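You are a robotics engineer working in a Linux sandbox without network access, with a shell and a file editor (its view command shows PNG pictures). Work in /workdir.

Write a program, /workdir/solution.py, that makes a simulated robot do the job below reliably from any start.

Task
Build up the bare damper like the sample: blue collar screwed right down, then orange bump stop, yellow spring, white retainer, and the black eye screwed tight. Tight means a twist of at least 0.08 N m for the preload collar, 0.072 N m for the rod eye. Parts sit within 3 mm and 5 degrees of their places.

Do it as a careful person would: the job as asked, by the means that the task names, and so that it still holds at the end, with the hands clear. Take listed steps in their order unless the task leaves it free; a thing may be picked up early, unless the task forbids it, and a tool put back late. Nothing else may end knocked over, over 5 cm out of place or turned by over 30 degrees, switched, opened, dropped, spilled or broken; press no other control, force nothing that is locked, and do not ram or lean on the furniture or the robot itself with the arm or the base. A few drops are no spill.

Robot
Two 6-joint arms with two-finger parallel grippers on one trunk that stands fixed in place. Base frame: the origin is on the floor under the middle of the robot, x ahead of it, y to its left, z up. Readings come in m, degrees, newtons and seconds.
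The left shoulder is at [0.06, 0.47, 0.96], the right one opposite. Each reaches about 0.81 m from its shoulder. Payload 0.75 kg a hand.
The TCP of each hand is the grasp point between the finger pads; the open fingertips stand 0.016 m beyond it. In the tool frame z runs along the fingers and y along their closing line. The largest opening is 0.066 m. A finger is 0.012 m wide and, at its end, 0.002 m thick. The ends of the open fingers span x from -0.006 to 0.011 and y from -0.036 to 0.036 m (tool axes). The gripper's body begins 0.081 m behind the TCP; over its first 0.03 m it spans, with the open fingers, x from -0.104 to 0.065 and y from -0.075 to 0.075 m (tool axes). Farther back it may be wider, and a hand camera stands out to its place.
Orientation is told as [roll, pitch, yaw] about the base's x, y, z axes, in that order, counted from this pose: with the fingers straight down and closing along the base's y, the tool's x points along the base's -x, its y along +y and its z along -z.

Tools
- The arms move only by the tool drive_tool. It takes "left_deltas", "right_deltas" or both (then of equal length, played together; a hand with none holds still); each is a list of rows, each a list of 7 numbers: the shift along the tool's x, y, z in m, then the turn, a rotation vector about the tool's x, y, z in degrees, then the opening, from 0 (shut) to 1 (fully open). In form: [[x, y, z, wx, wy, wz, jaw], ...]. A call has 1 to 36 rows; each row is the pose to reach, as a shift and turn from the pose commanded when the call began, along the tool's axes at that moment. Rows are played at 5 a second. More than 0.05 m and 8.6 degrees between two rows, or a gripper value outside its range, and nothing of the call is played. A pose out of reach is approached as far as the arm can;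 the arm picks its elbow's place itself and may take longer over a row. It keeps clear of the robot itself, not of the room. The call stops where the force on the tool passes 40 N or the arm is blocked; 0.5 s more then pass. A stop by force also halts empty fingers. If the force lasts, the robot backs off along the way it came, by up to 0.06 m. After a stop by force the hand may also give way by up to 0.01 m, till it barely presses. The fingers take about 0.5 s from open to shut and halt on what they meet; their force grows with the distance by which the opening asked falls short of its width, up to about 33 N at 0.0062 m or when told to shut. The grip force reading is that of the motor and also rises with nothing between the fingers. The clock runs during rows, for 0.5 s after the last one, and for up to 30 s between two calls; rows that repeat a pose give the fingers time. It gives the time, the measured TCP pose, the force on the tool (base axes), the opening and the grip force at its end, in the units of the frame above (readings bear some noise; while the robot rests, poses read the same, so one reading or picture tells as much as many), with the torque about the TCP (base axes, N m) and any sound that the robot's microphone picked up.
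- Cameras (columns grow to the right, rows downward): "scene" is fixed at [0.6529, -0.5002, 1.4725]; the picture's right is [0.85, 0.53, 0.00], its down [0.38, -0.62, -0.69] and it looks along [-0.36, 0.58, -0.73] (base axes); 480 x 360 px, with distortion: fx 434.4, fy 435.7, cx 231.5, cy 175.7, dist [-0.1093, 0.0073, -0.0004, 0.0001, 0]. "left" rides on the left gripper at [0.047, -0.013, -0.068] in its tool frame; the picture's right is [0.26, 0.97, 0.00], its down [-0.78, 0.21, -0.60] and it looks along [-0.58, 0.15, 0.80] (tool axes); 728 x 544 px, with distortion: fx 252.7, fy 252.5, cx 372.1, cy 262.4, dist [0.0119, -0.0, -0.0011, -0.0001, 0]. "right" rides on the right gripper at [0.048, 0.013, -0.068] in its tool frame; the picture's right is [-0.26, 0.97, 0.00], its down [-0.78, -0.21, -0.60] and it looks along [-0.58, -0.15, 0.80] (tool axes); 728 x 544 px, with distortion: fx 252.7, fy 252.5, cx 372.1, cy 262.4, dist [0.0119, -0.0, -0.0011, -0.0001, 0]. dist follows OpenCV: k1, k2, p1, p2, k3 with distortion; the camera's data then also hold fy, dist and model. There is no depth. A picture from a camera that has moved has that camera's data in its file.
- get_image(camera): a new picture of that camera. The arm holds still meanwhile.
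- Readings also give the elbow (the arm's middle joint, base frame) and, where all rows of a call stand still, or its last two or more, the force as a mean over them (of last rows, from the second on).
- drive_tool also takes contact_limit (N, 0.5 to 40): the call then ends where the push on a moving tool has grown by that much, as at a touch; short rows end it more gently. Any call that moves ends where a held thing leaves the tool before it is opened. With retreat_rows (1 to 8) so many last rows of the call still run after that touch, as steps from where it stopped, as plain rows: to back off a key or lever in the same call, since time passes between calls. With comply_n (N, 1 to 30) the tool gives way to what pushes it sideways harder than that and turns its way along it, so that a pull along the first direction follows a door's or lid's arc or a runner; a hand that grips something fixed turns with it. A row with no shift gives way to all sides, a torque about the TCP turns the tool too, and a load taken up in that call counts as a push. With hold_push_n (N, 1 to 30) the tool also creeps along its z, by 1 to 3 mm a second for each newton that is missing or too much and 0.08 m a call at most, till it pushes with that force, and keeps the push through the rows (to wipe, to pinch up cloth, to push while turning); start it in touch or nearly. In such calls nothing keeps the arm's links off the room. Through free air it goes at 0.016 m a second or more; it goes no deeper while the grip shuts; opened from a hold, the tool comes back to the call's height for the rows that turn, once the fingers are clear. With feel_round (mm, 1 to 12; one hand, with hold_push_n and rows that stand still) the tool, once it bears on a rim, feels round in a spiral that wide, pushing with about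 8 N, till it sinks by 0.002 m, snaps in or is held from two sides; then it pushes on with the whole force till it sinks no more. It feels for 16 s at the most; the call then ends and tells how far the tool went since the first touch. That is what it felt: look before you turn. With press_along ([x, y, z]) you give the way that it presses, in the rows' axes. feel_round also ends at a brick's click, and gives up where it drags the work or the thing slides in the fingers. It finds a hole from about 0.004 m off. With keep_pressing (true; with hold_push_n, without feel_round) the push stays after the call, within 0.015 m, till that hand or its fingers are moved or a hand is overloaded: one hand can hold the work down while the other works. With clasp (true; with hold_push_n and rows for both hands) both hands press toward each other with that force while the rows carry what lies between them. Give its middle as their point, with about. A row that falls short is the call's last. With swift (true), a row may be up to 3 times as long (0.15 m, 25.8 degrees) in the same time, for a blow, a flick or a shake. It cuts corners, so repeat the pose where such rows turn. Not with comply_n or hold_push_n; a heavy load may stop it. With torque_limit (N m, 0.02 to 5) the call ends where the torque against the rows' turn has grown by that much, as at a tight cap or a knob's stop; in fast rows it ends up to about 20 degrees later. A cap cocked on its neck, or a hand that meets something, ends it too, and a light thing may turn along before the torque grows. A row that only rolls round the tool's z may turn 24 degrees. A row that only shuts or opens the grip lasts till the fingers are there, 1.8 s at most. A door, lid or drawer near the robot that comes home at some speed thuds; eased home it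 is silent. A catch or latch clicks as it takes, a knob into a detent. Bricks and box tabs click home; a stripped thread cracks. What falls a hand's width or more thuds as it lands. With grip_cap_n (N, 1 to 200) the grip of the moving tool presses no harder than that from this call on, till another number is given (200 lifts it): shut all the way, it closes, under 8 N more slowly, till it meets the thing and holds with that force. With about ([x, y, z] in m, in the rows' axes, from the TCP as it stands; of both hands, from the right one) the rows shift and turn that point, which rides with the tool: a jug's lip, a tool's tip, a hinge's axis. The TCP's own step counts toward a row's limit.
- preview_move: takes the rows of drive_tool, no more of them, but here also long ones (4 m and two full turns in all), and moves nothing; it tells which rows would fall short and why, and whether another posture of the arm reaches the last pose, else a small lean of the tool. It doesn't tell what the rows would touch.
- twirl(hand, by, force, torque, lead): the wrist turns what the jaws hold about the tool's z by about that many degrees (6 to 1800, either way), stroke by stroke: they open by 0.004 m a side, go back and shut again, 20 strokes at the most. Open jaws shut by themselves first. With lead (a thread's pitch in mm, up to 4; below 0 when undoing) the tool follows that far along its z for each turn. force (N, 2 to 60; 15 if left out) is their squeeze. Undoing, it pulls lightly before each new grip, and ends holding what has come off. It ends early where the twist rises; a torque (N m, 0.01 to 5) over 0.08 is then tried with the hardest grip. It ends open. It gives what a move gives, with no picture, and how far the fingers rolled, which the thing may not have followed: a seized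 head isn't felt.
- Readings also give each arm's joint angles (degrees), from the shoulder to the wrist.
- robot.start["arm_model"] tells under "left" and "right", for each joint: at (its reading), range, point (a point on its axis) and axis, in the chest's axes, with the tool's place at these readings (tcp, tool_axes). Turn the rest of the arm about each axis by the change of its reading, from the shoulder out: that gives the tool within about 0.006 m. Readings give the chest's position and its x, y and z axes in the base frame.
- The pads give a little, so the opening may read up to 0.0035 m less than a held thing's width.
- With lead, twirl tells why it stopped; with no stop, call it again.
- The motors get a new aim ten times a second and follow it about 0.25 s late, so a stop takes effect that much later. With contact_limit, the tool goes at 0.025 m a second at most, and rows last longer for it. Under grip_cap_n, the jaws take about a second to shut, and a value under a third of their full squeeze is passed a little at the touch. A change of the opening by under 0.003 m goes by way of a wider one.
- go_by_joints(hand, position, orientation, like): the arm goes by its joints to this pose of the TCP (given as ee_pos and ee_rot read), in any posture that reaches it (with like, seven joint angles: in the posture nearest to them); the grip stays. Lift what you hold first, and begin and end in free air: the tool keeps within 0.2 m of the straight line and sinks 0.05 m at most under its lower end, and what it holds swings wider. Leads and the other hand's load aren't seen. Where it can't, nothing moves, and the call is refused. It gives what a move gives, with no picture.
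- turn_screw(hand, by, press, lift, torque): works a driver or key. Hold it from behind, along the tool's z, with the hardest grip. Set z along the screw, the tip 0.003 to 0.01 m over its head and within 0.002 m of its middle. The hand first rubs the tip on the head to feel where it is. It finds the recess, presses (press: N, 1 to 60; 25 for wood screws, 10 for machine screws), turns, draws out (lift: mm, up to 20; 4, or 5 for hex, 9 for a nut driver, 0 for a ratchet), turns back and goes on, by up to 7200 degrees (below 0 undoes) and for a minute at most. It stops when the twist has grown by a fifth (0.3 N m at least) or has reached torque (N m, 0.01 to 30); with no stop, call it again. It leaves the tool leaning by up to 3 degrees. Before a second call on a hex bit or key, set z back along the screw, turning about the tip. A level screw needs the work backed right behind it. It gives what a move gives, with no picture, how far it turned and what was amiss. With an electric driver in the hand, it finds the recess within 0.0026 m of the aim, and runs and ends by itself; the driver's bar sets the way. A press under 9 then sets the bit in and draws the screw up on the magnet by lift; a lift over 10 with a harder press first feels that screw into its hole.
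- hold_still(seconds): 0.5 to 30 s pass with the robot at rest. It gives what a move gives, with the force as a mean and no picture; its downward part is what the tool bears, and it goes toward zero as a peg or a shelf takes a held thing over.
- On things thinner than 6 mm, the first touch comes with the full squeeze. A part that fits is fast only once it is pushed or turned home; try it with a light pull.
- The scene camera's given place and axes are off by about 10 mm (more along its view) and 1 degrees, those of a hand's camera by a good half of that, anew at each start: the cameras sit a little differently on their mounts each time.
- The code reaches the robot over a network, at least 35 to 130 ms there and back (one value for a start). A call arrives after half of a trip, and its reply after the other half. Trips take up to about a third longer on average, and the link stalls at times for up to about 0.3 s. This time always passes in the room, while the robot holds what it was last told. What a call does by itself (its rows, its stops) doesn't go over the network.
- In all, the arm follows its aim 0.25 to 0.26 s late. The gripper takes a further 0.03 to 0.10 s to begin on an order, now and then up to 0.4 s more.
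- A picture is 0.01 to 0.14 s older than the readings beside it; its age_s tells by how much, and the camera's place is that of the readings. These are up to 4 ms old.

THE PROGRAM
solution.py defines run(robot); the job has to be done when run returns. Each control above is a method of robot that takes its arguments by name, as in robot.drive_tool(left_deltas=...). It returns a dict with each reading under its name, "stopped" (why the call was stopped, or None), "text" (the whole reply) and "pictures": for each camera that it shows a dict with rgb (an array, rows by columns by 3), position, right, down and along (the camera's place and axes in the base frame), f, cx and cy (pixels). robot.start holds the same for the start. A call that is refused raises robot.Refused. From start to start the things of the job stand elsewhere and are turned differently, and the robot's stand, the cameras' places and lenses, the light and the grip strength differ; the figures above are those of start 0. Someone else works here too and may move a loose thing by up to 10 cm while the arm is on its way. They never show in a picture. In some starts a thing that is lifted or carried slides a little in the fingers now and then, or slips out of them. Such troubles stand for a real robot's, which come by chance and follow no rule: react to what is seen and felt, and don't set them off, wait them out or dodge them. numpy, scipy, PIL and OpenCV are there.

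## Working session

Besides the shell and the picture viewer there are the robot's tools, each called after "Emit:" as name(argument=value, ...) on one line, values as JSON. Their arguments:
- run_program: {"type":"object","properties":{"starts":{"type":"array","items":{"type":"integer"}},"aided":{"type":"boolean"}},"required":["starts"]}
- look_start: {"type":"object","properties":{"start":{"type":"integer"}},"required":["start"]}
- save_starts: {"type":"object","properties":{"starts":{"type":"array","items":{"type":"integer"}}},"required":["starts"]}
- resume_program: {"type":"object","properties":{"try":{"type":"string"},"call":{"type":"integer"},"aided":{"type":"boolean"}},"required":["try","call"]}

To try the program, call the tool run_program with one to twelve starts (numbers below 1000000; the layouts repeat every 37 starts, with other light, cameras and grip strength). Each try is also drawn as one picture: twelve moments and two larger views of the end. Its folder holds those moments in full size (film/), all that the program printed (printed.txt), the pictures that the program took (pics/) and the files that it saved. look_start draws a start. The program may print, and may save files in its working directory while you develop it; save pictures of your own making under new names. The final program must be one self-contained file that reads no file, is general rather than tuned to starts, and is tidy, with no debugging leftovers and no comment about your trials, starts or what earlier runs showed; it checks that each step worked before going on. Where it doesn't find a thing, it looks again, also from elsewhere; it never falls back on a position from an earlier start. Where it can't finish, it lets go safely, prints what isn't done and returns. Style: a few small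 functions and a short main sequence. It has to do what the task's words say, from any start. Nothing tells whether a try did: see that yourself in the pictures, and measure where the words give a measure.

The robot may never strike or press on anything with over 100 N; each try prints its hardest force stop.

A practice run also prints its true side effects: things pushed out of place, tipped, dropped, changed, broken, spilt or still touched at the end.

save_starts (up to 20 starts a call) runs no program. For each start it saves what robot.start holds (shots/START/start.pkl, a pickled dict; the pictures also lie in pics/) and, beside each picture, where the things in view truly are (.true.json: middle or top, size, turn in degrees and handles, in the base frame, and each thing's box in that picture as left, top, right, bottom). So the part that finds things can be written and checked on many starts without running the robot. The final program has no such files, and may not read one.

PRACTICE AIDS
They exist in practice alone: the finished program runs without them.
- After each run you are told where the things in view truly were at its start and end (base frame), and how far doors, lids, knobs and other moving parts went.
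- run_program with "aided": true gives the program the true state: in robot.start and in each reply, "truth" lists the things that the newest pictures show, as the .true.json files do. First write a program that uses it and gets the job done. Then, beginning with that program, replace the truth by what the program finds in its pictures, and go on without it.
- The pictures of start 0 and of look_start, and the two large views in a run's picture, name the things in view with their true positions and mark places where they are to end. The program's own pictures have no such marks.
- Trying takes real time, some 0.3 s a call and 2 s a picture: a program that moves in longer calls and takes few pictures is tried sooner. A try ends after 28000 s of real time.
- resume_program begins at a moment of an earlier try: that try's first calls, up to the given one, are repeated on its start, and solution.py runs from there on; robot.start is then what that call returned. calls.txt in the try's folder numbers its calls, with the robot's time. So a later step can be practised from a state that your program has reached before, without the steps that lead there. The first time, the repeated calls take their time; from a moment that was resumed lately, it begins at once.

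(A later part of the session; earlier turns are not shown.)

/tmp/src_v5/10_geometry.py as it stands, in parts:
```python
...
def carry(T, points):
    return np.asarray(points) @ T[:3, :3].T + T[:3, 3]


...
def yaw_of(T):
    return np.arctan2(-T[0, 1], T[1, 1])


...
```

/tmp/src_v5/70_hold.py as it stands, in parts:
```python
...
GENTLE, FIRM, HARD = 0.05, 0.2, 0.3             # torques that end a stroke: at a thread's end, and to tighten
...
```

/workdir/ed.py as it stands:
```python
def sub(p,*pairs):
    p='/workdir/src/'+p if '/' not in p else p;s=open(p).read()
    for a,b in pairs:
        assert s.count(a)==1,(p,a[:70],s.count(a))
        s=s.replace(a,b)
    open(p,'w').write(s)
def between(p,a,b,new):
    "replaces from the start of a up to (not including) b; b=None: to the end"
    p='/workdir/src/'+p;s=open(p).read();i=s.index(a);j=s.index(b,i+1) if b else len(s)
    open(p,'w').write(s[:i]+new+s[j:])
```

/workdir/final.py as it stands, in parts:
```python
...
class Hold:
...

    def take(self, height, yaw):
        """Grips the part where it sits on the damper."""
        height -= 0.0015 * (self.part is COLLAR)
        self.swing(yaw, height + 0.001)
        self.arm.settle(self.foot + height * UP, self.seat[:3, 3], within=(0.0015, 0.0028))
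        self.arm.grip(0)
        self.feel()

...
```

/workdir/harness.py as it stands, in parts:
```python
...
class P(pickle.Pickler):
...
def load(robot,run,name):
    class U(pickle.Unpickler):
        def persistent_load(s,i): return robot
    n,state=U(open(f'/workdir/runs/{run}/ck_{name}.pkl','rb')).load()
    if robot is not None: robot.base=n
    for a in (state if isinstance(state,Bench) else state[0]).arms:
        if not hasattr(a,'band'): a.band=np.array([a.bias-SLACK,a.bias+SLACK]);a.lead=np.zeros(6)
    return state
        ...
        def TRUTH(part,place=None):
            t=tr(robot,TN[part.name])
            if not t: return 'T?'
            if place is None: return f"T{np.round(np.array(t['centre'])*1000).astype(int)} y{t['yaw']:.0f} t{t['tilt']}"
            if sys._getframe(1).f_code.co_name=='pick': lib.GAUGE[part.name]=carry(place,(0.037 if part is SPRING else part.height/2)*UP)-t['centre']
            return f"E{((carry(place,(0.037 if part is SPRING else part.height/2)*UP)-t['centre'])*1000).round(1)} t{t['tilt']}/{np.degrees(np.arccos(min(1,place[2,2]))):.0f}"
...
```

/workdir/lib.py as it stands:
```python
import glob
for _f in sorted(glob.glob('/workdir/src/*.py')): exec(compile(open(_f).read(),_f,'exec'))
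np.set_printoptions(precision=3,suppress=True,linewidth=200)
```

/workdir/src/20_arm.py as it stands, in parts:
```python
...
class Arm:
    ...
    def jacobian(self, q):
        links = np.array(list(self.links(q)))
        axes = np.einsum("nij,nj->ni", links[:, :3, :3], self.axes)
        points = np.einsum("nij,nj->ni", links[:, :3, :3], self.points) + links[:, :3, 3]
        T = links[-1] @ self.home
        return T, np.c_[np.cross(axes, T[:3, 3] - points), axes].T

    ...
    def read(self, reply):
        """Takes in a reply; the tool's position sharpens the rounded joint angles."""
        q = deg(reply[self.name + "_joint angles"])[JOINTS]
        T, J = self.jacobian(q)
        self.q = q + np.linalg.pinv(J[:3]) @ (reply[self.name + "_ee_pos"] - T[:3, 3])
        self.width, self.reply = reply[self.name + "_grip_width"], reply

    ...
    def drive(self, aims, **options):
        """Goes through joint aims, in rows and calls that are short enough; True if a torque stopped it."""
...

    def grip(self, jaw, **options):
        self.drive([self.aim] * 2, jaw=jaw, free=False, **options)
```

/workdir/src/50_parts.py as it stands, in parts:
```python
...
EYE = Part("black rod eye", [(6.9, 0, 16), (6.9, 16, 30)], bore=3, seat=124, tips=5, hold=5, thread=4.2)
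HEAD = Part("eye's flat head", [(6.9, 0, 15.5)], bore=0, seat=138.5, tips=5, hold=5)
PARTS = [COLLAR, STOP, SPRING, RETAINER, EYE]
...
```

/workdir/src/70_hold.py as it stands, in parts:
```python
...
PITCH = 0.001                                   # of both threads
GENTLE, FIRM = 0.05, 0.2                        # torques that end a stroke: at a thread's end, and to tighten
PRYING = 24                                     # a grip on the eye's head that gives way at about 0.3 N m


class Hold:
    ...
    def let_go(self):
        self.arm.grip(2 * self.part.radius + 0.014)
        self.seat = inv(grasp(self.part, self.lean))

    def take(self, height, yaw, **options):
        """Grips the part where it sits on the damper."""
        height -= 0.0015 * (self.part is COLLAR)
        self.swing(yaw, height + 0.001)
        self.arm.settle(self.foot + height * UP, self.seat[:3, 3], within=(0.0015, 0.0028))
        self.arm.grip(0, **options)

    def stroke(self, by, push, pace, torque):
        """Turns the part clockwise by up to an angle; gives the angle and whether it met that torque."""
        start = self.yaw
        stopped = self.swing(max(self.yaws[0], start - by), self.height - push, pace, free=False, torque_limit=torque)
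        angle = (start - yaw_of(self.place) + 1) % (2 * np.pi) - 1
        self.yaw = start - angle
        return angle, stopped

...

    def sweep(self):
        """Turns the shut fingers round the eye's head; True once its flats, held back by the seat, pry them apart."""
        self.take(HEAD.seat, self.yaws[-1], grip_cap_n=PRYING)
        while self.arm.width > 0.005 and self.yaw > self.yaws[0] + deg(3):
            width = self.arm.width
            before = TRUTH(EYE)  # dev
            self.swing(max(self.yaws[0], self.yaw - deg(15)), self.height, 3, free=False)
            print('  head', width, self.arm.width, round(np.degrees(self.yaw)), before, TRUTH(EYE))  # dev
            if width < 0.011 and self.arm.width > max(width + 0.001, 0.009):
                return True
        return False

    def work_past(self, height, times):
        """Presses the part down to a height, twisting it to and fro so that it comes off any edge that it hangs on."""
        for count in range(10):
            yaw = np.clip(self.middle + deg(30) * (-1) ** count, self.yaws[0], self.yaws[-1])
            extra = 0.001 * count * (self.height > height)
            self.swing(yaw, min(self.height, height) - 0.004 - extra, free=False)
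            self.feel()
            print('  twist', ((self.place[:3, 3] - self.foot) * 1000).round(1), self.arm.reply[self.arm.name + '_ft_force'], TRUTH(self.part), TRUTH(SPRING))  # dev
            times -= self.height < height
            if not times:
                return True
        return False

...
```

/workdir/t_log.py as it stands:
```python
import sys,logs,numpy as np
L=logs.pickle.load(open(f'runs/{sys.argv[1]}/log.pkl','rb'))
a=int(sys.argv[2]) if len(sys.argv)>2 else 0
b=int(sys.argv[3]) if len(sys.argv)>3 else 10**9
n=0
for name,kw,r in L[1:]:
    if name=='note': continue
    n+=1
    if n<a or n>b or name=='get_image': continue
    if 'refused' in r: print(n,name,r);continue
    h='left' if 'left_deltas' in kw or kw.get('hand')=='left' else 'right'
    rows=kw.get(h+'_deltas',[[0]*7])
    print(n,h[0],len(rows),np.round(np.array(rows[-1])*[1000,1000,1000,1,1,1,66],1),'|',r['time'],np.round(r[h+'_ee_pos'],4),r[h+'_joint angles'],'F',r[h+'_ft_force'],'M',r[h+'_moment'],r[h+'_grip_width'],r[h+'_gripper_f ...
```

```bash
cd /workdir; grep -E "head|!!" runs/034_*/dbg.txt | sed 's/runs.034_start//; s/.dbg.txt//; s/T\[[^]]*\]//g; s/ t0//g' | cut -c1-120
```

```text
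39:!! call 202 orange bump stop: the hand met something hand z0.7707  y-28
39:!! call 319 white retainer: it is not where it was hand z0.7983  y-23
39:head plan left 35 [-108.   12.]
39:  head 0.0136 0.0139 -3  y-80  y-87
39:  head 0.0139 0.0143 -18  y-87  y-89
39:  head 0.0143 0.0142 -33  y-89  y-89
39:  head 0.0142 0.0103 -48  y-89  y-82
39:  head 0.0103 0.0082 -63  y-82  y-81
39:  head 0.0082 0.0067 -78  y-81  y-81
39:  head 0.0067 0.0067 -93  y-81  y-85
39:  head 0.0067 0.007 -108  y-85  y-96
39:head plan right 35 [ -7. 103.]
39:  head 0.0124 0.0071 88  y-96  y-96
39:  head 0.0071 0.0069 73  y-96  y-104
39:  head 0.0069 0.007 58  y-104  y-117
39:  head 0.007 0.0072 43  y-117  y-130
39:  head 0.0072 0.0074 28  y-130  y-144
39:  head 0.0074 0.0081 13  y-144  y-155
39:  head 0.0081 0.0095 -2  y-155  y-163
66:head plan right 35 [-12. 108.]
66:  head 0.0101 0.0101 93  y127  y113
66:  head 0.0101 0.0124 78  y113  y110
73:!! call 208 white retainer: it is not where it was hand z0.7956  y80
73:head plan right 25 [-69. 151.]
73:  head 0.0135 0.0068 136  y113  y130
73:  head 0.0068 0.0068 121  y130  y129
73:  head 0.0068 0.0079 106  y129  y123
73:  head 0.0079 0.0092 91  y123  y122
74:head plan right 35 [-12. 108.]
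74:  head 0.0076 0.0077 93  y-64  y-78
74:  head 0.0077 0.0096 78  y-78  y-85
75:head plan right 15 [-41. 139.]
75:  head 0.0105 0.0104 124  y159  y144
75:  head 0.0104 0.0115 109  y144  y137
76:head plan left 35 [-108.   12.]
76:  head 0.0141 0.0149 -3  y-68  y-68
76:  head 0.0149 0.0141 -18  y-68  y-69
76:  head 0.0141 0.0077 -33  y-69  y-61
76:  head 0.0077 0.0072 -48  y-61  y-61
76:  head 0.0072 0.0067 -63  y-61  y-61
76:  head 0.0067 0.0075 -78  y-61  y-62
76:  head 0.0075 0.0079 -93  y-62  y-71
76:  head 0.0079 0.0089 -108  y-71  y-77
76:head plan right 35 [ -7. 103.]
76:  head 0.0068 0.0072 88  y-77  y-85
76:  head 0.0072 0.0093 73  y-85  y-90
77:!! call 42 blue collar: it is not where it was hand z0.7976  y-33
77:head plan right 25 [-65. 155.]
77:  head 0.0128 0.0064 140  y-58  y-42
77:  head 0.0064 0.0064 125  y-42  y-51
77:  head 0.0064 0.0064 110  y-51  y-64
77:  head 0.0064 0.0069 95  y-64  y-75
77:  head 0.0069 0.0073 80  y-75  y-85
77:  head 0.0073 0.0085 65  y-85  y-88
77:  head 0.0085 0.0093 50  y-88  y-89
77:  head 0.0093 0.0092 35  y-89  y-90
77:  head 0.0092 0.0075 20  y-90  y-90
77:  head 0.0075 0.0065 5  y-90  y-91
77:!! call 433 black rod eye: it slipped out of the fingers hand z0.9115  y-91
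77:head plan right 25 [-65. 155.]
77:  head 0.015 0.015 140  y-95  y-95
77:  head 0.015 0.0134 125  y-95  y-95
77:  head 0.0134 0.0094 110  y-95  y-92
77:  head 0.0094 0.0069 95  y-92  y-92
77:  head 0.0069 0.007 80  y-92  y-93
77:  head 0.007 0.0078 65  y-93  y-95
77:  head 0.0078 0.0087 50  y-95  y-96
77:  head 0.0087 0.0094 35  y-96  y-97
77:  head 0.0094 0.0083 20  y-97  y-97
77:  head 0.0083 0.0069 5  y-97  y-97
77:  head 0.0069 0.0065 -10  y-97  y-98
77:!! call 521 black rod eye: it slipped out of the fingers hand z0.9106  y-98
77:head plan right 25 [-65. 155.]
77:  head 0.0143 0.015 140  y-101  y-101
77:  head 0.015 0.0142 125  y-101  y-101
77:  head 0.0142 0.012 110  y-101  y-101
77:  head 0.012 0.0075 95  y-101  y-94
77:  head 0.0075 0.0064 80  y-94  y-97
77:  head 0.0064 0.0071 65  y-97  y-105
77:  head 0.0071 0.0075 50  y-105  y-118
77:  head 0.0075 0.0086 35  y-118  y-127
77:  head 0.0086 0.0108 20  y-127  y-128
78:head plan right 25 [-65. 155.]
78:  head 0.0138 0.0072 140  y-68  y-52
78:  head 0.0072 0.0068 125  y-52  y-52
78:  head 0.0068 0.0076 110  y-52  y-53
78:  head 0.0076 0.0086 95  y-53  y-54
78:  head 0.0086 0.0089 80  y-54  y-55
78:  head 0.0089 0.008 65  y-55  y-55
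78:  head 0.008 0.0064 50  y-55  y-55
78:  head 0.0064 0.0057 35  y-55  y-55
78:!! call 394 black rod eye: it slipped out of the fingers hand z0.9082  y-56
78:head plan right 25 [-65. 155.]
78:  head 0.0141 0.0119 140  y-71  y-71
78:  head 0.0119 0.0087 125  y-71  y-70
78:  head 0.0087 0.0068 110  y-70  y-70
78:  head 0.0068 0.0066 95  y-70  y-80
78:  head 0.0066 0.0083 80  y-80  y-83
78:  head 0.0083 0.0104 65  y-83  y-84
```

```bash
cd /workdir; python t_log.py 034_start39 185 206 | cut -c1-230; grep -n -B14 "met something" runs/034_start39/dbg.txt
```

```text
185 r 7 [ -62.1   -0.7 -123.7    0.    -0.    -0.4    0. ] | 359.1 [0.361 0.106 0.945] [62.1, 47.1, 0.0, 42.4, 1.0, 63.7, -2.7] F [-1.5, -2.8, -6.1] M [0.16, -0.03, 0.06] 0.0146 30.0  
186 r 8 [  38.8 -148.6   -1.3    6.6    2.3   12.6    0. ] | 361.2 [0.477 0.013 0.947] [49.0, 43.8, 0.0, 47.9, 0.7, 62.4, -1.7] F [-4.4, -5.8, -1.6] M [-0.16, 0.12, 0.02] 0.0146 29.7  
187 r 5 [25.2 -1.3 39.   0.1  2.4  0.1  0. ] | 362.8 [0.477 0.011 0.918] [48.9, 44.4, 0.0, 52.1, 0.7, 58.2, -1.6] F [2.4, 2.5, 4.1] M [-0.13, 0.19, 0.04] 0.0146 30.0  
188 r 4 [ 1.6 -0.7  4.8  0.1 -0.4 -0.5  0. ] | 364.2 [0.479 0.01  0.911] [48.7, 44.7, 0.0, 53.0, 0.7, 56.6, -2.3] F [3.2, 4.2, 4.1] M [-0.16, 0.19, 0.01] 0.0146 30.3  
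190 r 3 [-8.6 -1.1 -2.6  0.1 -1.3  0.1  0. ] | 365.5 [0.483 0.012 0.912] [48.6, 45.2, 0.0, 52.0, 0.5, 56.3, -2.2] F [-11.4, -13.0, -1.2] M [0.14, -0.15, -0.01] 0.0146 29.8  
191 r 3 [10.8  2.7  7.2 -0.1  1.7 -0.2  0. ] | 366.6 [0.482 0.011 0.908] [48.7, 45.6, 0.0, 52.0, 0.2, 56.7, -2.0] F [1.0, 0.9, 2.7] M [0.11, -0.19, 0.03] 0.0146 29.8  
192 r 3 [-11.3   0.7 -20.8   0.   -2.1  -0.1   0. ] | 367.8 [0.481 0.011 0.907] [48.8, 45.6, 0.0, 52.0, 0.2, 57.0, -2.0] F [6.5, 7.0, -0.4] M [-0.14, 0.07, 0.03] 0.0146 29.9  
193 r 4 [ 9.   0.2 22.4 -0.   1.7  0.   0. ] | 369.1 [0.48  0.012 0.902] [48.8, 46.1, 0.0, 52.0, 0.3, 56.7, -1.9] F [-7.4, -9.7, 0.0] M [0.07, 0.06, 0.04] 0.0146 30.3  
194 r 4 [ 1.5  0.   2.6 -0.   0.3  0.   0. ] | 370.5 [0.48  0.013 0.902] [48.8, 46.1, 0.0, 52.0, 0.2, 56.5, -1.9] F [-1.1, -2.9, 2.4] M [-0.19, 0.17, -0.01] 0.0146 30.4  
195 r 4 [ 1.5  0.   2.6 -0.   0.3  0.   0. ] | 371.9 [0.481 0.013 0.902] [48.8, 46.1, 0.0, 52.0, 0.2, 56.5, -1.9] F [-2.3, -5.3, 4.1] M [0.08, -0.15, 0.0] 0.0146 30.3  
196 r 7 [-12.1  -0.9 -36.3  -0.5  -2.3   0.7   0. ] | 373.5 [0.481 0.011 0.902] [48.5, 45.9, 0.0, 52.6, 1.0, 56.2, -2.1] F [2.9, 3.3, -1.2] M [-0.13, 0.02, 0.03] 0.0146 29.8 stopped in row 6 (right hand): the force on the tool pas
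197 r 3 [-29.9   1.2 -60.   -0.1  -2.2   0.6   0. ] | 374.6 [0.48  0.011 0.946] [48.6, 44.4, 0.0, 46.9, 1.0, 63.2, -1.4] F [-1.3, -2.2, -5.1] M [0.21, -0.04, 0.02] 0.0146 30.3  
198 r 8 [ 18.7 158.8  17.6  -5.8   1.5 -13.6   0. ] | 376.8 [0.353 0.108 0.953] [63.2, 46.5, 0.0, 42.0, -0.3, 65.0, -1.3] F [-9.5, -20.5, -4.4] M [0.22, -0.07, 0.05] 0.0146 30.0  
199 r 11 [ 79.9  -1.8 143.9  -0.3   1.8   0.8   0. ] | 379.6 [0.357 0.102 0.793] [62.5, 55.1, 0.0, 56.3, 0.3, 43.5, -1.8] F [1.8, 4.0, 3.1] M [-0.24, 0.08, -0.02] 0.0146 29.7  
200 r 7 [-6.1  3.2 11.3 -0.1 -2.1 -0.1  0. ] | 381.5 [0.358 0.108 0.78 ] [62.7, 57.1, 0.0, 55.2, 0.3, 41.2, -1.5] F [-6.3, -12.0, 3.1] M [-0.24, 0.09, 0.03] 0.0146 30.4  
201 r 9 [15.8  0.7 12.8 -0.1  1.5 -0.1  0. ] | 383.9 [0.355 0.106 0.77 ] [62.8, 57.6, 0.0, 56.2, 0.3, 40.3, -1.6] F [2.0, 4.4, 10.6] M [-0.45, 0.14, -0.07] 0.0146 30.1  
202 r 2 [ 0.   0.   0.   0.  -0.   0.  29.8] | 385.0 [0.351 0.108 0.771] [63.2, 57.5, 0.0, 56.2, 0.5, 40.2, -1.5] F [-0.9, 0.4, 9.3] M [-0.4, 0.01, -0.06] 0.0295 0.1  
203 r 18 [ -94.2    6.7 -189.9   -0.5   -3.    -0.6   29.8] | 389.2 [0.348 0.111 0.945] [63.6, 47.5, 0.0, 41.2, 0.2, 65.6, -1.4] F [0.5, 1.0, -4.7] M [0.2, -0.07, -0.01] 0.0297 0.1  
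204 r 18 [ 274.4  -66.7 -209.9   20.2   10.6   54.4   66. ] | 393.4 [ 0.264 -0.224  1.024] [57.2, -14.4, 0.0, 113.7, -11.5, 69.8, 53.0] F [4.6, 7.8, 2.6] M [0.17, -0.14, 0.09] 0.0658 0.0  
206 r 9 [ 12.4 107.2  26.7   8.5  -4.5  23.   66. ] | 395.8 [ 0.246 -0.122  1.003] [71.8, 6.0, 0.0, 95.8, -20.2, 77.6, 93.7] F [-2.0, -9.4, -3.3] M [0.24, 0.02, 0.05] 0.0658 0.1  
36-  stroke 18 3 [-0.3  1.1 33.3] 8 0.3 0.0323 stop T[485  10 792] y-157 t0
37-  stroke 19 4 [-0.2 -0.5 34.7] 49 0.2 0.0326  T[485  10 792] y-157 t0
38-  stroke 20 5 [-0.4  0.9 35.1] 7 0.1 0.0322 stop T[485  10 792] y-157 t0
39-  seen -0.8 -36.7 T[485  10 791] y-157 t0
40-orange bump stop plan 0.46 right 25 62 [ 3. 93.]
41-  place [1.] E[ 2.3 -4.1 -1.2] t0/0
42-  place [1. 1.] E[ 2.3 -4.2 -1. ] t0/0
43-  place [1. 1. 1.] E[ 2.3 -4.1 -1.1] t0/0
44-  grip [-2.4  1.6  1.1  4.8 -2.5  2.6] 0.0146
45-  in hand 2.6 [ 1.3 -0.3  1.5] 2.7 E[ 3.1 -3.7 -1.4] t0/1
46-  in hand 0.1 [ 0.   0.2 -0. ] 2.6 E[ 1.8 -5.9 -1.2] t1/0
47-  peck [0. 0.] [  0.9   0.1 137.5] [  1.2   1.2 132.6]
48-  peck [0. 0.] [  0.9   0.1 137.5] [  1.8   1.2 132.4]
49-  peck [0. 0.] [  0.9   0.1 137.5] [  1.9   1.1 132.1]
50:The orange bump stop: the hand met something.
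51:!! call 202 orange bump stop: the hand met something hand z0.7707 T[359 104 756] y-28 t0
```

```bash
cd /workdir; cat > t_sweep.py <<'E'
import sys,logs,harness,numpy as np
from lib import *
for run in sys.argv[1:]:
    b=harness.load(None,run,'survey');L=logs.pickle.load(open(f'runs/{run}/log.pkl','rb'));n=0;on=0;print(run)
    for name,kw,r in L[1:]:
        if name=='note': continue
        n+=1
        if name!='drive_tool' or 'refused' in r: continue
        h='left' if 'left_deltas' in kw else 'right';a=b.arms[h=='left']
        if 'grip_cap_n' in kw: on=1
        elif kw[h+'_deltas'][-1][6]>0: on=0
        if on:
            a.read(r);T,J=a.jacobian(a.q+a.errors[:6]);t=[t for t in r['truth'] if t['name']=='rod eye'][0]
            c=b.foot+0.147*UP;yaw=yaw_of(T);rel=carry(inv(T),c)*1000
            tau=J.T@np.r_[r[h+'_ft_force'],r[h+'_moment']]
            print(n,h[0],'yaw %4.0f eye %4.0f rel %4.0f'%(np.degrees(yaw),t['yaw'],(np.degrees(yaw)-t['yaw']+90)%180-90),'head in tool',rel.round(1),'w %.1f g %.0f tau7 %.2f'%(r[h+'_grip_width']*1000,r[h+'_gripper_force'],tau[5]),r[h+'_ft_force'])
E
python t_sweep.py 034_start78 034_start77 034_start76 034_start73 034_start39
```

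```text
034_start78
385 r yaw  155 eye  -68 rel   43 head in tool [ 0.9 -0.3 10.7] w 13.8 g 22 tau7 0.05 [-16.6, -12.3, -0.1]
386 r yaw  139 eye  -52 rel   11 head in tool [-2.2 -1.3 11.7] w 7.2 g 23 tau7 0.03 [13.6, 3.3, 4.0]
387 r yaw  125 eye  -52 rel   -3 head in tool [-2.5 -0.4 12. ] w 6.8 g 22 tau7 -0.19 [12.9, 4.0, 3.6]
388 r yaw  110 eye  -53 rel  -17 head in tool [-2.9  0.7 12.2] w 7.6 g 22 tau7 -0.19 [10.1, 3.1, 2.5]
389 r yaw   95 eye  -54 rel  -31 head in tool [-3.6  1.8 12.8] w 8.6 g 22 tau7 -0.16 [8.9, 0.0, 2.5]
390 r yaw   80 eye  -55 rel  -45 head in tool [-4.   2.4 12.8] w 8.9 g 22 tau7 -0.12 [5.3, -3.0, 4.2]
391 r yaw   65 eye  -55 rel  -60 head in tool [-4.9  2.8 13.1] w 8.0 g 22 tau7 -0.04 [2.1, -4.2, 4.8]
392 r yaw   50 eye  -55 rel  -75 head in tool [-5.  3. 13.] w 6.4 g 22 tau7 -0.06 [-3.0, -8.1, 7.0]
393 r yaw   35 eye  -55 rel   90 head in tool [-5.5  3.5 13.4] w 5.7 g 22 tau7 -0.10 [-19.2, -22.2, 2.9]
394 r yaw   24 eye  -56 rel   80 head in tool [-5.9  1.  14.7] w 0.0 g 17 tau7 -0.05 [1.3, 1.9, 5.3]
473 r yaw  155 eye  -71 rel   46 head in tool [ 2.5 -0.2  9.4] w 14.1 g 22 tau7 0.05 [-16.6, -13.8, 0.0]
474 r yaw  140 eye  -71 rel   31 head in tool [ 0.6 -0.8 10. ] w 11.9 g 22 tau7 0.05 [8.1, 5.9, 0.6]
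475 r yaw  125 eye  -70 rel   15 head in tool [-0.9 -0.6 10.6] w 8.7 g 22 tau7 0.03 [12.5, 5.9, 3.8]
476 r yaw  110 eye  -70 rel    0 head in tool [-1.2 -0.6 11.2] w 6.8 g 22 tau7 -0.14 [10.8, 2.2, 3.2]
477 r yaw   96 eye  -80 rel   -4 head in tool [-1.3 -0.1 11.3] w 6.6 g 22 tau7 -0.23 [8.6, 0.5, 2.4]
478 r yaw   81 eye  -83 rel  -16 head in tool [-2.1  0.3 11.4] w 8.3 g 22 tau7 -0.22 [7.8, 0.8, 2.5]
479 r yaw   66 eye  -84 rel  -30 head in tool [-2.8  1.1 11.8] w 10.4 g 22 tau7 -0.19 [3.2, -2.3, 4.3]
034_start77
422 r yaw  155 eye  -58 rel   33 head in tool [ 2.9  0.  13.6] w 12.8 g 22 tau7 0.04 [-11.2, -9.7, 0.5]
423 r yaw  139 eye  -42 rel    1 head in tool [ 0.7 -0.1 14.6] w 6.4 g 32 tau7 0.01 [13.8, 8.1, 1.9]
424 r yaw  126 eye  -51 rel   -3 head in tool [ 0.4  0.1 14.9] w 6.4 g 32 tau7 -0.23 [10.3, 5.0, 2.8]
425 r yaw  111 eye  -64 rel   -5 head in tool [ 0.1  0.  14.5] w 6.4 g 32 tau7 -0.28 [8.3, 2.1, 3.1]
426 r yaw   96 eye  -75 rel   -9 head in tool [-0.   0.2 14.5] w 6.9 g 32 tau7 -0.33 [5.9, -1.0, 3.0]
427 r yaw   81 eye  -85 rel  -14 head in tool [-0.5  0.4 14.6] w 7.3 g 32 tau7 -0.33 [4.6, -0.8, 2.3]
428 r yaw   67 eye  -88 rel  -25 head in tool [-1.   0.9 14.8] w 8.5 g 31 tau7 -0.34 [-0.6, -4.8, 4.0]
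429 r yaw   51 eye  -89 rel  -40 head in tool [-1.9  1.7 15.2] w 9.3 g 32 tau7 -0.33 [-3.0, -5.9, 4.6]
430 r yaw   35 eye  -90 rel  -55 head in tool [-3.1  2.3 15.1] w 9.2 g 32 tau7 -0.23 [-21.3, -23.0, 6.1]
431 r yaw   20 eye  -90 rel  -70 head in tool [-3.7  2.5 15.1] w 7.5 g 32 tau7 -0.08 [-23.7, -26.6, 7.1]
432 r yaw    5 eye  -91 rel  -84 head in tool [-4.4  2.5 15.3] w 6.5 g 32 tau7 -0.08 [-22.7, -23.6, 7.5]
433 r yaw  -10 eye  -91 rel   81 head in tool [-5.6 -0.1 16.4] w 0.0 g 4 tau7 0.02 [-0.7, 0.5, 2.6]
509 r yaw  155 eye  -95 rel   70 head in tool [ 1.9  0.2 11.9] w 15.0 g 22 tau7 -0.08 [-13.6, -13.3, 0.0]
510 r yaw  140 eye  -95 rel   55 head in tool [ 1.4 -0.  12. ] w 15.0 g 21 tau7 -0.10 [13.0, 8.2, 2.2]
511 r yaw  125 eye  -95 rel   40 head in tool [ 0.8 -0.3 12.3] w 13.4 g 32 tau7 0.01 [9.7, 5.2, 2.2]
512 r yaw  109 eye  -92 rel   21 head in tool [-0.9 -0.8 13. ] w 9.4 g 27 tau7 0.12 [8.7, 2.6, 2.1]
513 r yaw   95 eye  -92 rel    7 head in tool [-1.6 -0.7 13.1] w 6.9 g 22 tau7 0.09 [6.8, -0.4, 2.4]
514 r yaw   80 eye  -93 rel   -7 head in tool [-1.3 -0.  12.7] w 7.0 g 23 tau7 -0.19 [5.3, -0.9, 2.6]
515 r yaw   66 eye  -95 rel  -19 head in tool [-1.5  0.9 13.2] w 7.8 g 27 tau7 -0.25 [3.2, -2.0, 3.1]
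516 r yaw   51 eye  -96 rel  -33 head in tool [-2.5  1.6 13.7] w 8.7 g 30 tau7 -0.34 [0.2, -2.6, 3.2]
517 r yaw   36 eye  -97 rel  -47 head in tool [-3.2  2.4 14. ] w 9.4 g 30 tau7 -0.30 [-17.8, -22.4, 2.5]
518 r yaw   19 eye  -97 rel  -64 head in tool [-4.2  2.7 14.1] w 8.3 g 27 tau7 -0.02 [-19.6, -23.2, 2.2]
519 r yaw    5 eye  -97 rel  -78 head in tool [-4.8  2.7 14.6] w 6.9 g 23 tau7 -0.06 [-21.9, -25.2, 3.8]
520 r yaw  -10 eye  -98 rel   88 head in tool [-5.5  3.4 15. ] w 6.5 g 29 tau7 -0.21 [-21.3, -22.4, 2.0]
521 r yaw  -18 eye  -98 rel   80 head in tool [-6.  -0.6 15.7] w 0.0 g 4 tau7 0.07 [3.6, 8.3, 6.5]
604 r yaw  155 eye -101 rel   76 head in tool [ 4.8  0.1 15.2] w 14.3 g 23 tau7 0.01 [16.3, 10.5, 2.7]
605 r yaw  140 eye -101 rel   61 head in tool [ 3.1 -0.2 15.9] w 15.0 g 24 tau7 -0.12 [12.8, 8.2, 0.5]
606 r yaw  125 eye -101 rel   46 head in tool [ 2.4 -0.1 15.9] w 14.2 g 21 tau7 -0.02 [11.7, 7.5, -0.9]
607 r yaw  109 eye -101 rel   30 head in tool [ 3.8 -0.4 15.4] w 12.0 g 32 tau7 0.16 [8.5, 5.3, 0.0]
608 r yaw   94 eye  -94 rel    8 head in tool [ 2.7 -0.4 15.8] w 7.5 g 24 tau7 0.22 [8.5, 5.9, -0.9]
609 r yaw   81 eye  -97 rel   -2 head in tool [ 2.2 -0.3 16.2] w 6.4 g 29 tau7 -0.24 [8.0, 3.4, -0.6]
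610 r yaw   67 eye -105 rel   -8 head in tool [ 2.4 -0.4 16.1] w 7.1 g 31 tau7 -0.44 [6.9, 2.8, -1.0]
611 r yaw   52 eye -118 rel  -10 head in tool [ 2.5  0.1 15.9] w 7.5 g 31 tau7 -0.46 [5.5, 3.1, 0.0]
612 r yaw   37 eye -127 rel  -16 head in tool [ 2.1  0.1 15.9] w 8.6 g 32 tau7 -0.45 [-10.1, -13.2, 1.8]
613 r yaw   21 eye -128 rel  -31 head in tool [ 1.   0.7 16.3] w 10.8 g 32 tau7 -0.37 [-10.5, -13.5, 2.4]
034_start76
466 l yaw   13 eye  -68 rel   81 head in tool [ 3.3  1.4 11.9] w 14.1 g 21 tau7 0.03 [9.2, -15.1, -1.0]
467 l yaw   -3 eye  -68 rel   65 head in tool [ 1.8  0.8 13.2] w 14.9 g 20 tau7 0.09 [15.3, -22.9, 0.2]
468 l yaw  -18 eye  -69 rel   51 head in tool [ 0.2  0.4 14.3] w 14.1 g 21 tau7 -0.00 [12.2, -17.7, -0.1]
469 l yaw  -33 eye  -61 rel   28 head in tool [-2.3 -1.7 15.1] w 7.7 g 21 tau7 -0.10 [7.9, -10.5, 0.4]
470 l yaw  -47 eye  -61 rel   14 head in tool [-2.3 -0.8 14.9] w 7.2 g 21 tau7 -0.07 [5.6, -5.9, 0.1]
471 l yaw  -62 eye  -61 rel   -1 head in tool [-0.9 -0.1 14.2] w 6.7 g 21 tau7 -0.05 [-19.5, 21.1, -0.2]
472 l yaw  -76 eye  -62 rel  -14 head in tool [-0.6  0.5 14. ] w 7.5 g 21 tau7 0.14 [-17.3, 16.5, -1.0]
473 l yaw  -91 eye  -71 rel  -20 head in tool [-0.5  0.5 13.9] w 7.9 g 21 tau7 0.12 [-19.2, 18.0, 0.4]
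474 l yaw -106 eye  -77 rel  -29 head in tool [-1.1  0.4 14.4] w 8.9 g 21 tau7 0.17 [-24.5, 22.4, -0.3]
484 r yaw  103 eye  -77 rel    0 head in tool [ 4.4 -0.1 13.5] w 6.8 g 21 tau7 -0.08 [-18.1, -12.6, 0.7]
485 r yaw   89 eye  -85 rel   -6 head in tool [ 4.6  0.1 12.9] w 7.2 g 21 tau7 -0.23 [12.8, 2.3, 7.3]
486 r yaw   74 eye  -90 rel  -16 head in tool [ 5.3  0.3 12.5] w 9.3 g 21 tau7 -0.30 [11.8, 0.0, 5.5]
034_start73
411 r yaw  151 eye  113 rel   38 head in tool [ 2.2 -0.1 12.7] w 13.5 g 24 tau7 0.09 [-12.2, -8.2, 0.2]
412 r yaw  135 eye  130 rel    5 head in tool [-0.6 -0.6 14.3] w 6.8 g 25 tau7 0.02 [10.8, 3.2, 2.2]
413 r yaw  122 eye  129 rel   -7 head in tool [-0.6  0.3 14.3] w 6.8 g 24 tau7 -0.32 [9.1, 1.6, 1.9]
414 r yaw  107 eye  123 rel  -16 head in tool [-0.9  0.9 14.5] w 7.9 g 24 tau7 -0.33 [9.1, 0.9, 1.7]
415 r yaw   92 eye  122 rel  -30 head in tool [-1.8  1.5 14.6] w 9.2 g 24 tau7 -0.24 [5.7, -3.5, 1.7]
034_start39
587 l yaw   12 eye  -80 rel  -88 head in tool [ 5.7  0.1 13.9] w 13.6 g 21 tau7 -0.06 [5.6, -6.6, -0.2]
588 l yaw   -3 eye  -87 rel   84 head in tool [ 4.5 -0.6 14.5] w 13.9 g 21 tau7 0.27 [15.7, -23.0, 0.3]
589 l yaw  -18 eye  -89 rel   71 head in tool [ 2.9 -0.5 15.5] w 14.3 g 24 tau7 0.17 [16.1, -20.6, -0.3]
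590 l yaw  -33 eye  -89 rel   56 head in tool [ 1.7 -0.8 16.5] w 14.2 g 24 tau7 0.03 [10.6, -13.8, -0.6]
591 l yaw  -48 eye  -82 rel   34 head in tool [-0.1 -2.1 17.9] w 10.3 g 23 tau7 -0.23 [2.2, -2.0, -0.1]
592 l yaw  -62 eye  -81 rel   19 head in tool [-0.3 -1.9 18.4] w 8.2 g 23 tau7 -0.23 [-11.8, 13.0, 1.0]
593 l yaw  -77 eye  -81 rel    4 head in tool [-0.6 -1.4 18.8] w 6.7 g 27 tau7 -0.14 [-14.6, 14.6, 0.7]
594 l yaw  -91 eye  -85 rel   -6 head in tool [-0.2 -0.6 18.4] w 6.7 g 27 tau7 0.16 [-15.3, 14.1, 0.3]
595 l yaw -106 eye  -96 rel  -10 head in tool [-0.2 -0.5 18.3] w 7.0 g 28 tau7 0.20 [-23.3, 22.6, 0.3]
612 r yaw  103 eye  -96 rel   19 head in tool [ 2.6  1.1 11.1] w 12.4 g 22 tau7 -0.01 [12.4, 9.8, -1.4]
613 r yaw   88 eye  -96 rel    4 head in tool [ 3.   1.  12.3] w 7.1 g 22 tau7 0.14 [14.1, 9.8, 3.3]
614 r yaw   74 eye -104 rel   -2 head in tool [ 3.3  1.1 12. ] w 6.9 g 26 tau7 -0.17 [11.8, 8.0, 1.7]
615 r yaw   59 eye -117 rel   -4 head in tool [ 3.6  1.3 11.9] w 7.0 g 26 tau7 -0.27 [11.3, 8.6, 2.0]
616 r yaw   44 eye -130 rel   -6 head in tool [ 3.6  1.1 12. ] w 7.2 g 27 tau7 -0.31 [-0.2, -3.0, -10.4]
617 r yaw   29 eye -144 rel   -7 head in tool [ 3.8  1.3 11.5] w 7.4 g 27 tau7 -0.30 [-12.3, -18.3, 0.4]
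618 r yaw   15 eye -155 rel  -10 head in tool [ 3.9  1.2 11.4] w 8.1 g 29 tau7 -0.41 [-9.1, -16.6, 0.0]
619 r yaw   -0 eye -163 rel  -17 head in tool [ 4.1  0.8 11.6] w 9.5 g 30 tau7 -0.45 [-11.1, -21.1, -0.3]
```

```bash
cd /workdir; python - <<'E'
from ed import *
between('70_hold.py','    def sweep','    def work_past','''    def sweep(self):
        """Works round the eye's head from one end of the hand's range; True after two strokes on its flats."""
        self.yaw, strokes = self.yaws[-1], 0
        while strokes < 2 and self.yaw > self.yaws[0] + deg(12):
            self.take(HEAD.seat, self.yaw)
            flat = 0.005 < self.arm.width < 0.012
            before, width = TRUTH(EYE), self.arm.width  # dev
            angle, stopped = self.stroke(deg(25), 0.001, 3, HARD)
            print('  head', width, self.arm.width, round(np.degrees(self.yaw)), 'stop' * stopped, before, TRUTH(EYE))  # dev
            strokes += flat
            self.yaw -= max(0, deg(25) - angle) * (not flat)
            self.let_go()
        return strokes == 2

''')
sub('70_hold.py',
('''GENTLE, FIRM = 0.05, 0.2                        # torques that end a stroke: at a thread's end, and to tighten
PRYING = 24                                     # a grip on the eye's head that gives way at about 0.3 N m
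''','''GENTLE, FIRM, HARD = 0.05, 0.2, 0.3             # torques that end a stroke: at a thread's end, and to tighten
'''),
('''    def take(self, height, yaw, **options):''','''    def take(self, height, yaw):'''),
('''self.arm.grip(0, **options)''','''self.arm.grip(0)'''))
sub('20_arm.py',('''    def grip(self, jaw, **options):
        self.drive([self.aim] * 2, jaw=jaw, free=False, **options)''','''    def grip(self, jaw):
        self.drive([self.aim] * 2, jaw=jaw, free=False)'''))
sub('50_parts.py',('seat=138.5','seat=137.5'))
E
sed -n '/def swing/,/def screw/p' src/70_hold.py; sed -n '/def tighten_eye/,/def mount/p' src/80_job.py
```

```text
    def swing(self, yaw, height, pace=7.5, **options):
        """Turns the hand about the damper's axis, by `pace` degrees a row; True if it met resistance."""
        start, last = self.height, self.yaw + (yaw_of(self.place) - self.yaw + np.pi) % (2 * np.pi) - np.pi
        steps = np.linspace(0, 1, int(abs(yaw - last) / deg(pace)) + 2)[1:]
        self.yaw = yaw
        poses = [self.at(start + (height - start) * min(1, 3 * s), last + s * (yaw - last)) for s in steps]
        return self.arm.follow(poses, **options)

    def let_go(self):
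        self.arm.grip(2 * self.part.radius + 0.014)
        self.seat = inv(grasp(self.part, self.lean))

    def take(self, height, yaw):
        """Grips the part where it sits on the damper."""
        height -= 0.0015 * (self.part is COLLAR)
        self.swing(yaw, height + 0.001)
        self.arm.settle(self.foot + height * UP, self.seat[:3, 3], within=(0.0015, 0.0028))
        self.arm.grip(0)

    def stroke(self, by, push, pace, torque):
        """Turns the part clockwise by up to an angle; gives the angle and whether it met that torque."""
        start = self.yaw
        stopped = self.swing(max(self.yaws[0], start - by), self.height - push, pace, free=False, torque_limit=torque)
        angle = (start - yaw_of(self.place) + 1) % (2 * np.pi) - 1
        self.yaw = start - angle
        return angle, stopped

    def screw(self, left):
    def tighten_eye(self):
        """Finishes the eye by its flat head, which carries more twist than its shank, with the hands in turn."""
        holds, posts = [], self.posts(damper=False)
        for arm in self.arms:
            yaws, lean = max(((mount_yaws(arm, HEAD, self.foot, lean, posts), lean) for lean in LEANS[:3]),
                             key=lambda way: len(way[0]))
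            holds += [Hold(self.calibration, arm, HEAD, lean, yaws)] if len(yaws) > 12 else []
        for held in 2 * sorted(holds, key=lambda held: -len(held.yaws)):
            print('head plan', held.arm.name, held.lean, np.degrees([held.yaws[0], held.yaws[-1]]).round())  # dev
            held.yaw = held.middle
            self.come_to(held)
            held.sight(View(held.arm))
            tight = held.sweep()
            self.withdraw(held.arm)
            if tight:
                return
        raise Failed("it does not get tight")

    def mount(self, part):
```

```bash
cd /workdir; python - <<'E'
from ed import *
between('70_hold.py','    def sweep','    def work_past','''    def sweep(self):
        """Works round the eye's head from one end of the hand's range; True after two strokes on its flats."""
        yaw, strokes = self.yaws[-1], 0
        while strokes < 2 and yaw > self.yaws[0] + deg(12):
            self.take(HEAD.seat, yaw)
            flat = 0.005 < self.arm.width < 0.012
            before, width = TRUTH(EYE), self.arm.width  # dev
            self.stroke(deg(25), 0.001, 3, HARD)
            print('  head', width, self.arm.width, round(np.degrees(self.yaw)), 'stop' * bool(self.arm.reply['stopped']), before, TRUTH(EYE))  # dev
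            yaw, strokes = self.yaw if flat else yaw - deg(25), strokes + flat
            self.let_go()
        return strokes == 2

''')
sub('80_job.py',('''            held.yaw = held.middle
''',''))
E
ls -d runs/02[5-9]* runs/03* | wc -l; grep -h "!!" runs/02[5-9]*/dbg.txt runs/03*/dbg.txt | sed -E 's/!! call [0-9]+ //; s/ hand z.*//' | sort | uniq -c | sort -rn; grep -E "!!.*(slip|slid|not in the)" runs/02[2-9]*/dbg.txt runs/03*/dbg.txt | cut -c1-170
```

```text
56
     10 black rod eye: it is not where it was
      8 blue collar: it is not where it was
      7 white retainer: it is not where it was
      6 yellow spring: it slid in the fingers
      5 white retainer: no hand can bring it to the damper
      5 black rod eye: it is not in the fingers
      4 orange bump stop: the hand met something
      4 orange bump stop: it is not in the fingers
      3 black rod eye: it slipped out of the fingers
      2 orange bump stop: it is not where it was
      1 white retainer: it slipped out of the fingers
      1 white retainer: it is not in the fingers
      1 blue collar: it is not in the fingers
      1 black rod eye: it was not found
      1 black rod eye: it does not get tight
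runs/025_start11/dbg.txt:!! call 135 blue collar: it is not in the fingers hand z0.8168 T[485  10 791] y79 t0
runs/025_start4/dbg.txt:!! call 269 black rod eye: it is not in the fingers hand z0.9053 T[543 145 757] y52 t89
runs/025_start4/dbg.txt:!! call 312 black rod eye: it is not in the fingers hand z0.8962 T[543 145 757] y52 t89
runs/025_start4/dbg.txt:!! call 355 black rod eye: it is not in the fingers hand z0.8969 T[543 145 757] y52 t89
runs/025_start4/dbg.txt:!! call 398 black rod eye: it is not in the fingers hand z0.8973 T[543 145 757] y52 t89
runs/025_start4/dbg.txt:!! call 441 black rod eye: it is not in the fingers hand z0.8982 T[543 145 757] y52 t89
runs/026_start10/dbg.txt:!! call 190 yellow spring: it slid in the fingers hand z0.8128 T[402 -53 787] y-101 t0
runs/026_start10/dbg.txt:!! call 247 yellow spring: it slid in the fingers hand z0.8312 T[402 -54 787] y-101 t0
runs/026_start2/dbg.txt:!! call 385 white retainer: it slipped out of the fingers hand z0.9227 T[602  56 754] y-11 t180
runs/026_start4/dbg.txt:!! call 154 orange bump stop: it is not in the fingers hand z0.8681 T[435 -90 875] y89 t3
runs/026_start4/dbg.txt:!! call 197 orange bump stop: it is not in the fingers hand z0.8572 T[435 -90 874] y89 t3
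runs/026_start4/dbg.txt:!! call 242 orange bump stop: it is not in the fingers hand z0.8656 T[435 -90 874] y89 t1
runs/026_start6/dbg.txt:!! call 233 yellow spring: it slid in the fingers hand z0.8308 T[464   4 787] y109 t0
runs/026_start6/dbg.txt:!! call 296 yellow spring: it slid in the fingers hand z0.8276 T[460   2 787] y109 t0
runs/027_start2/dbg.txt:!! call 254 orange bump stop: it is not in the fingers hand z0.8654 T[485  10 844] y21 t0
runs/027_start23/dbg.txt:!! call 337 white retainer: it is not in the fingers hand z0.7918 T[ 262 -184  754] y-126 t0
runs/030_start38/dbg.txt:!! call 180 yellow spring: it slid in the fingers hand z0.8315 T[484 153 787] y-38 t0
runs/033_start68/dbg.txt:!! call 217 yellow spring: it slid in the fingers hand z0.8285 T[506 128 787] y83 t0
runs/034_start77/dbg.txt:!! call 433 black rod eye: it slipped out of the fingers hand z0.9115 T[435 -90 889] y-91 t0
runs/034_start77/dbg.txt:!! call 521 black rod eye: it slipped out of the fingers hand z0.9106 T[435 -90 889] y-98 t0
runs/034_start78/dbg.txt:!! call 394 black rod eye: it slipped out of the fingers hand z0.9082 T[435 -90 889] y-56 t0
```

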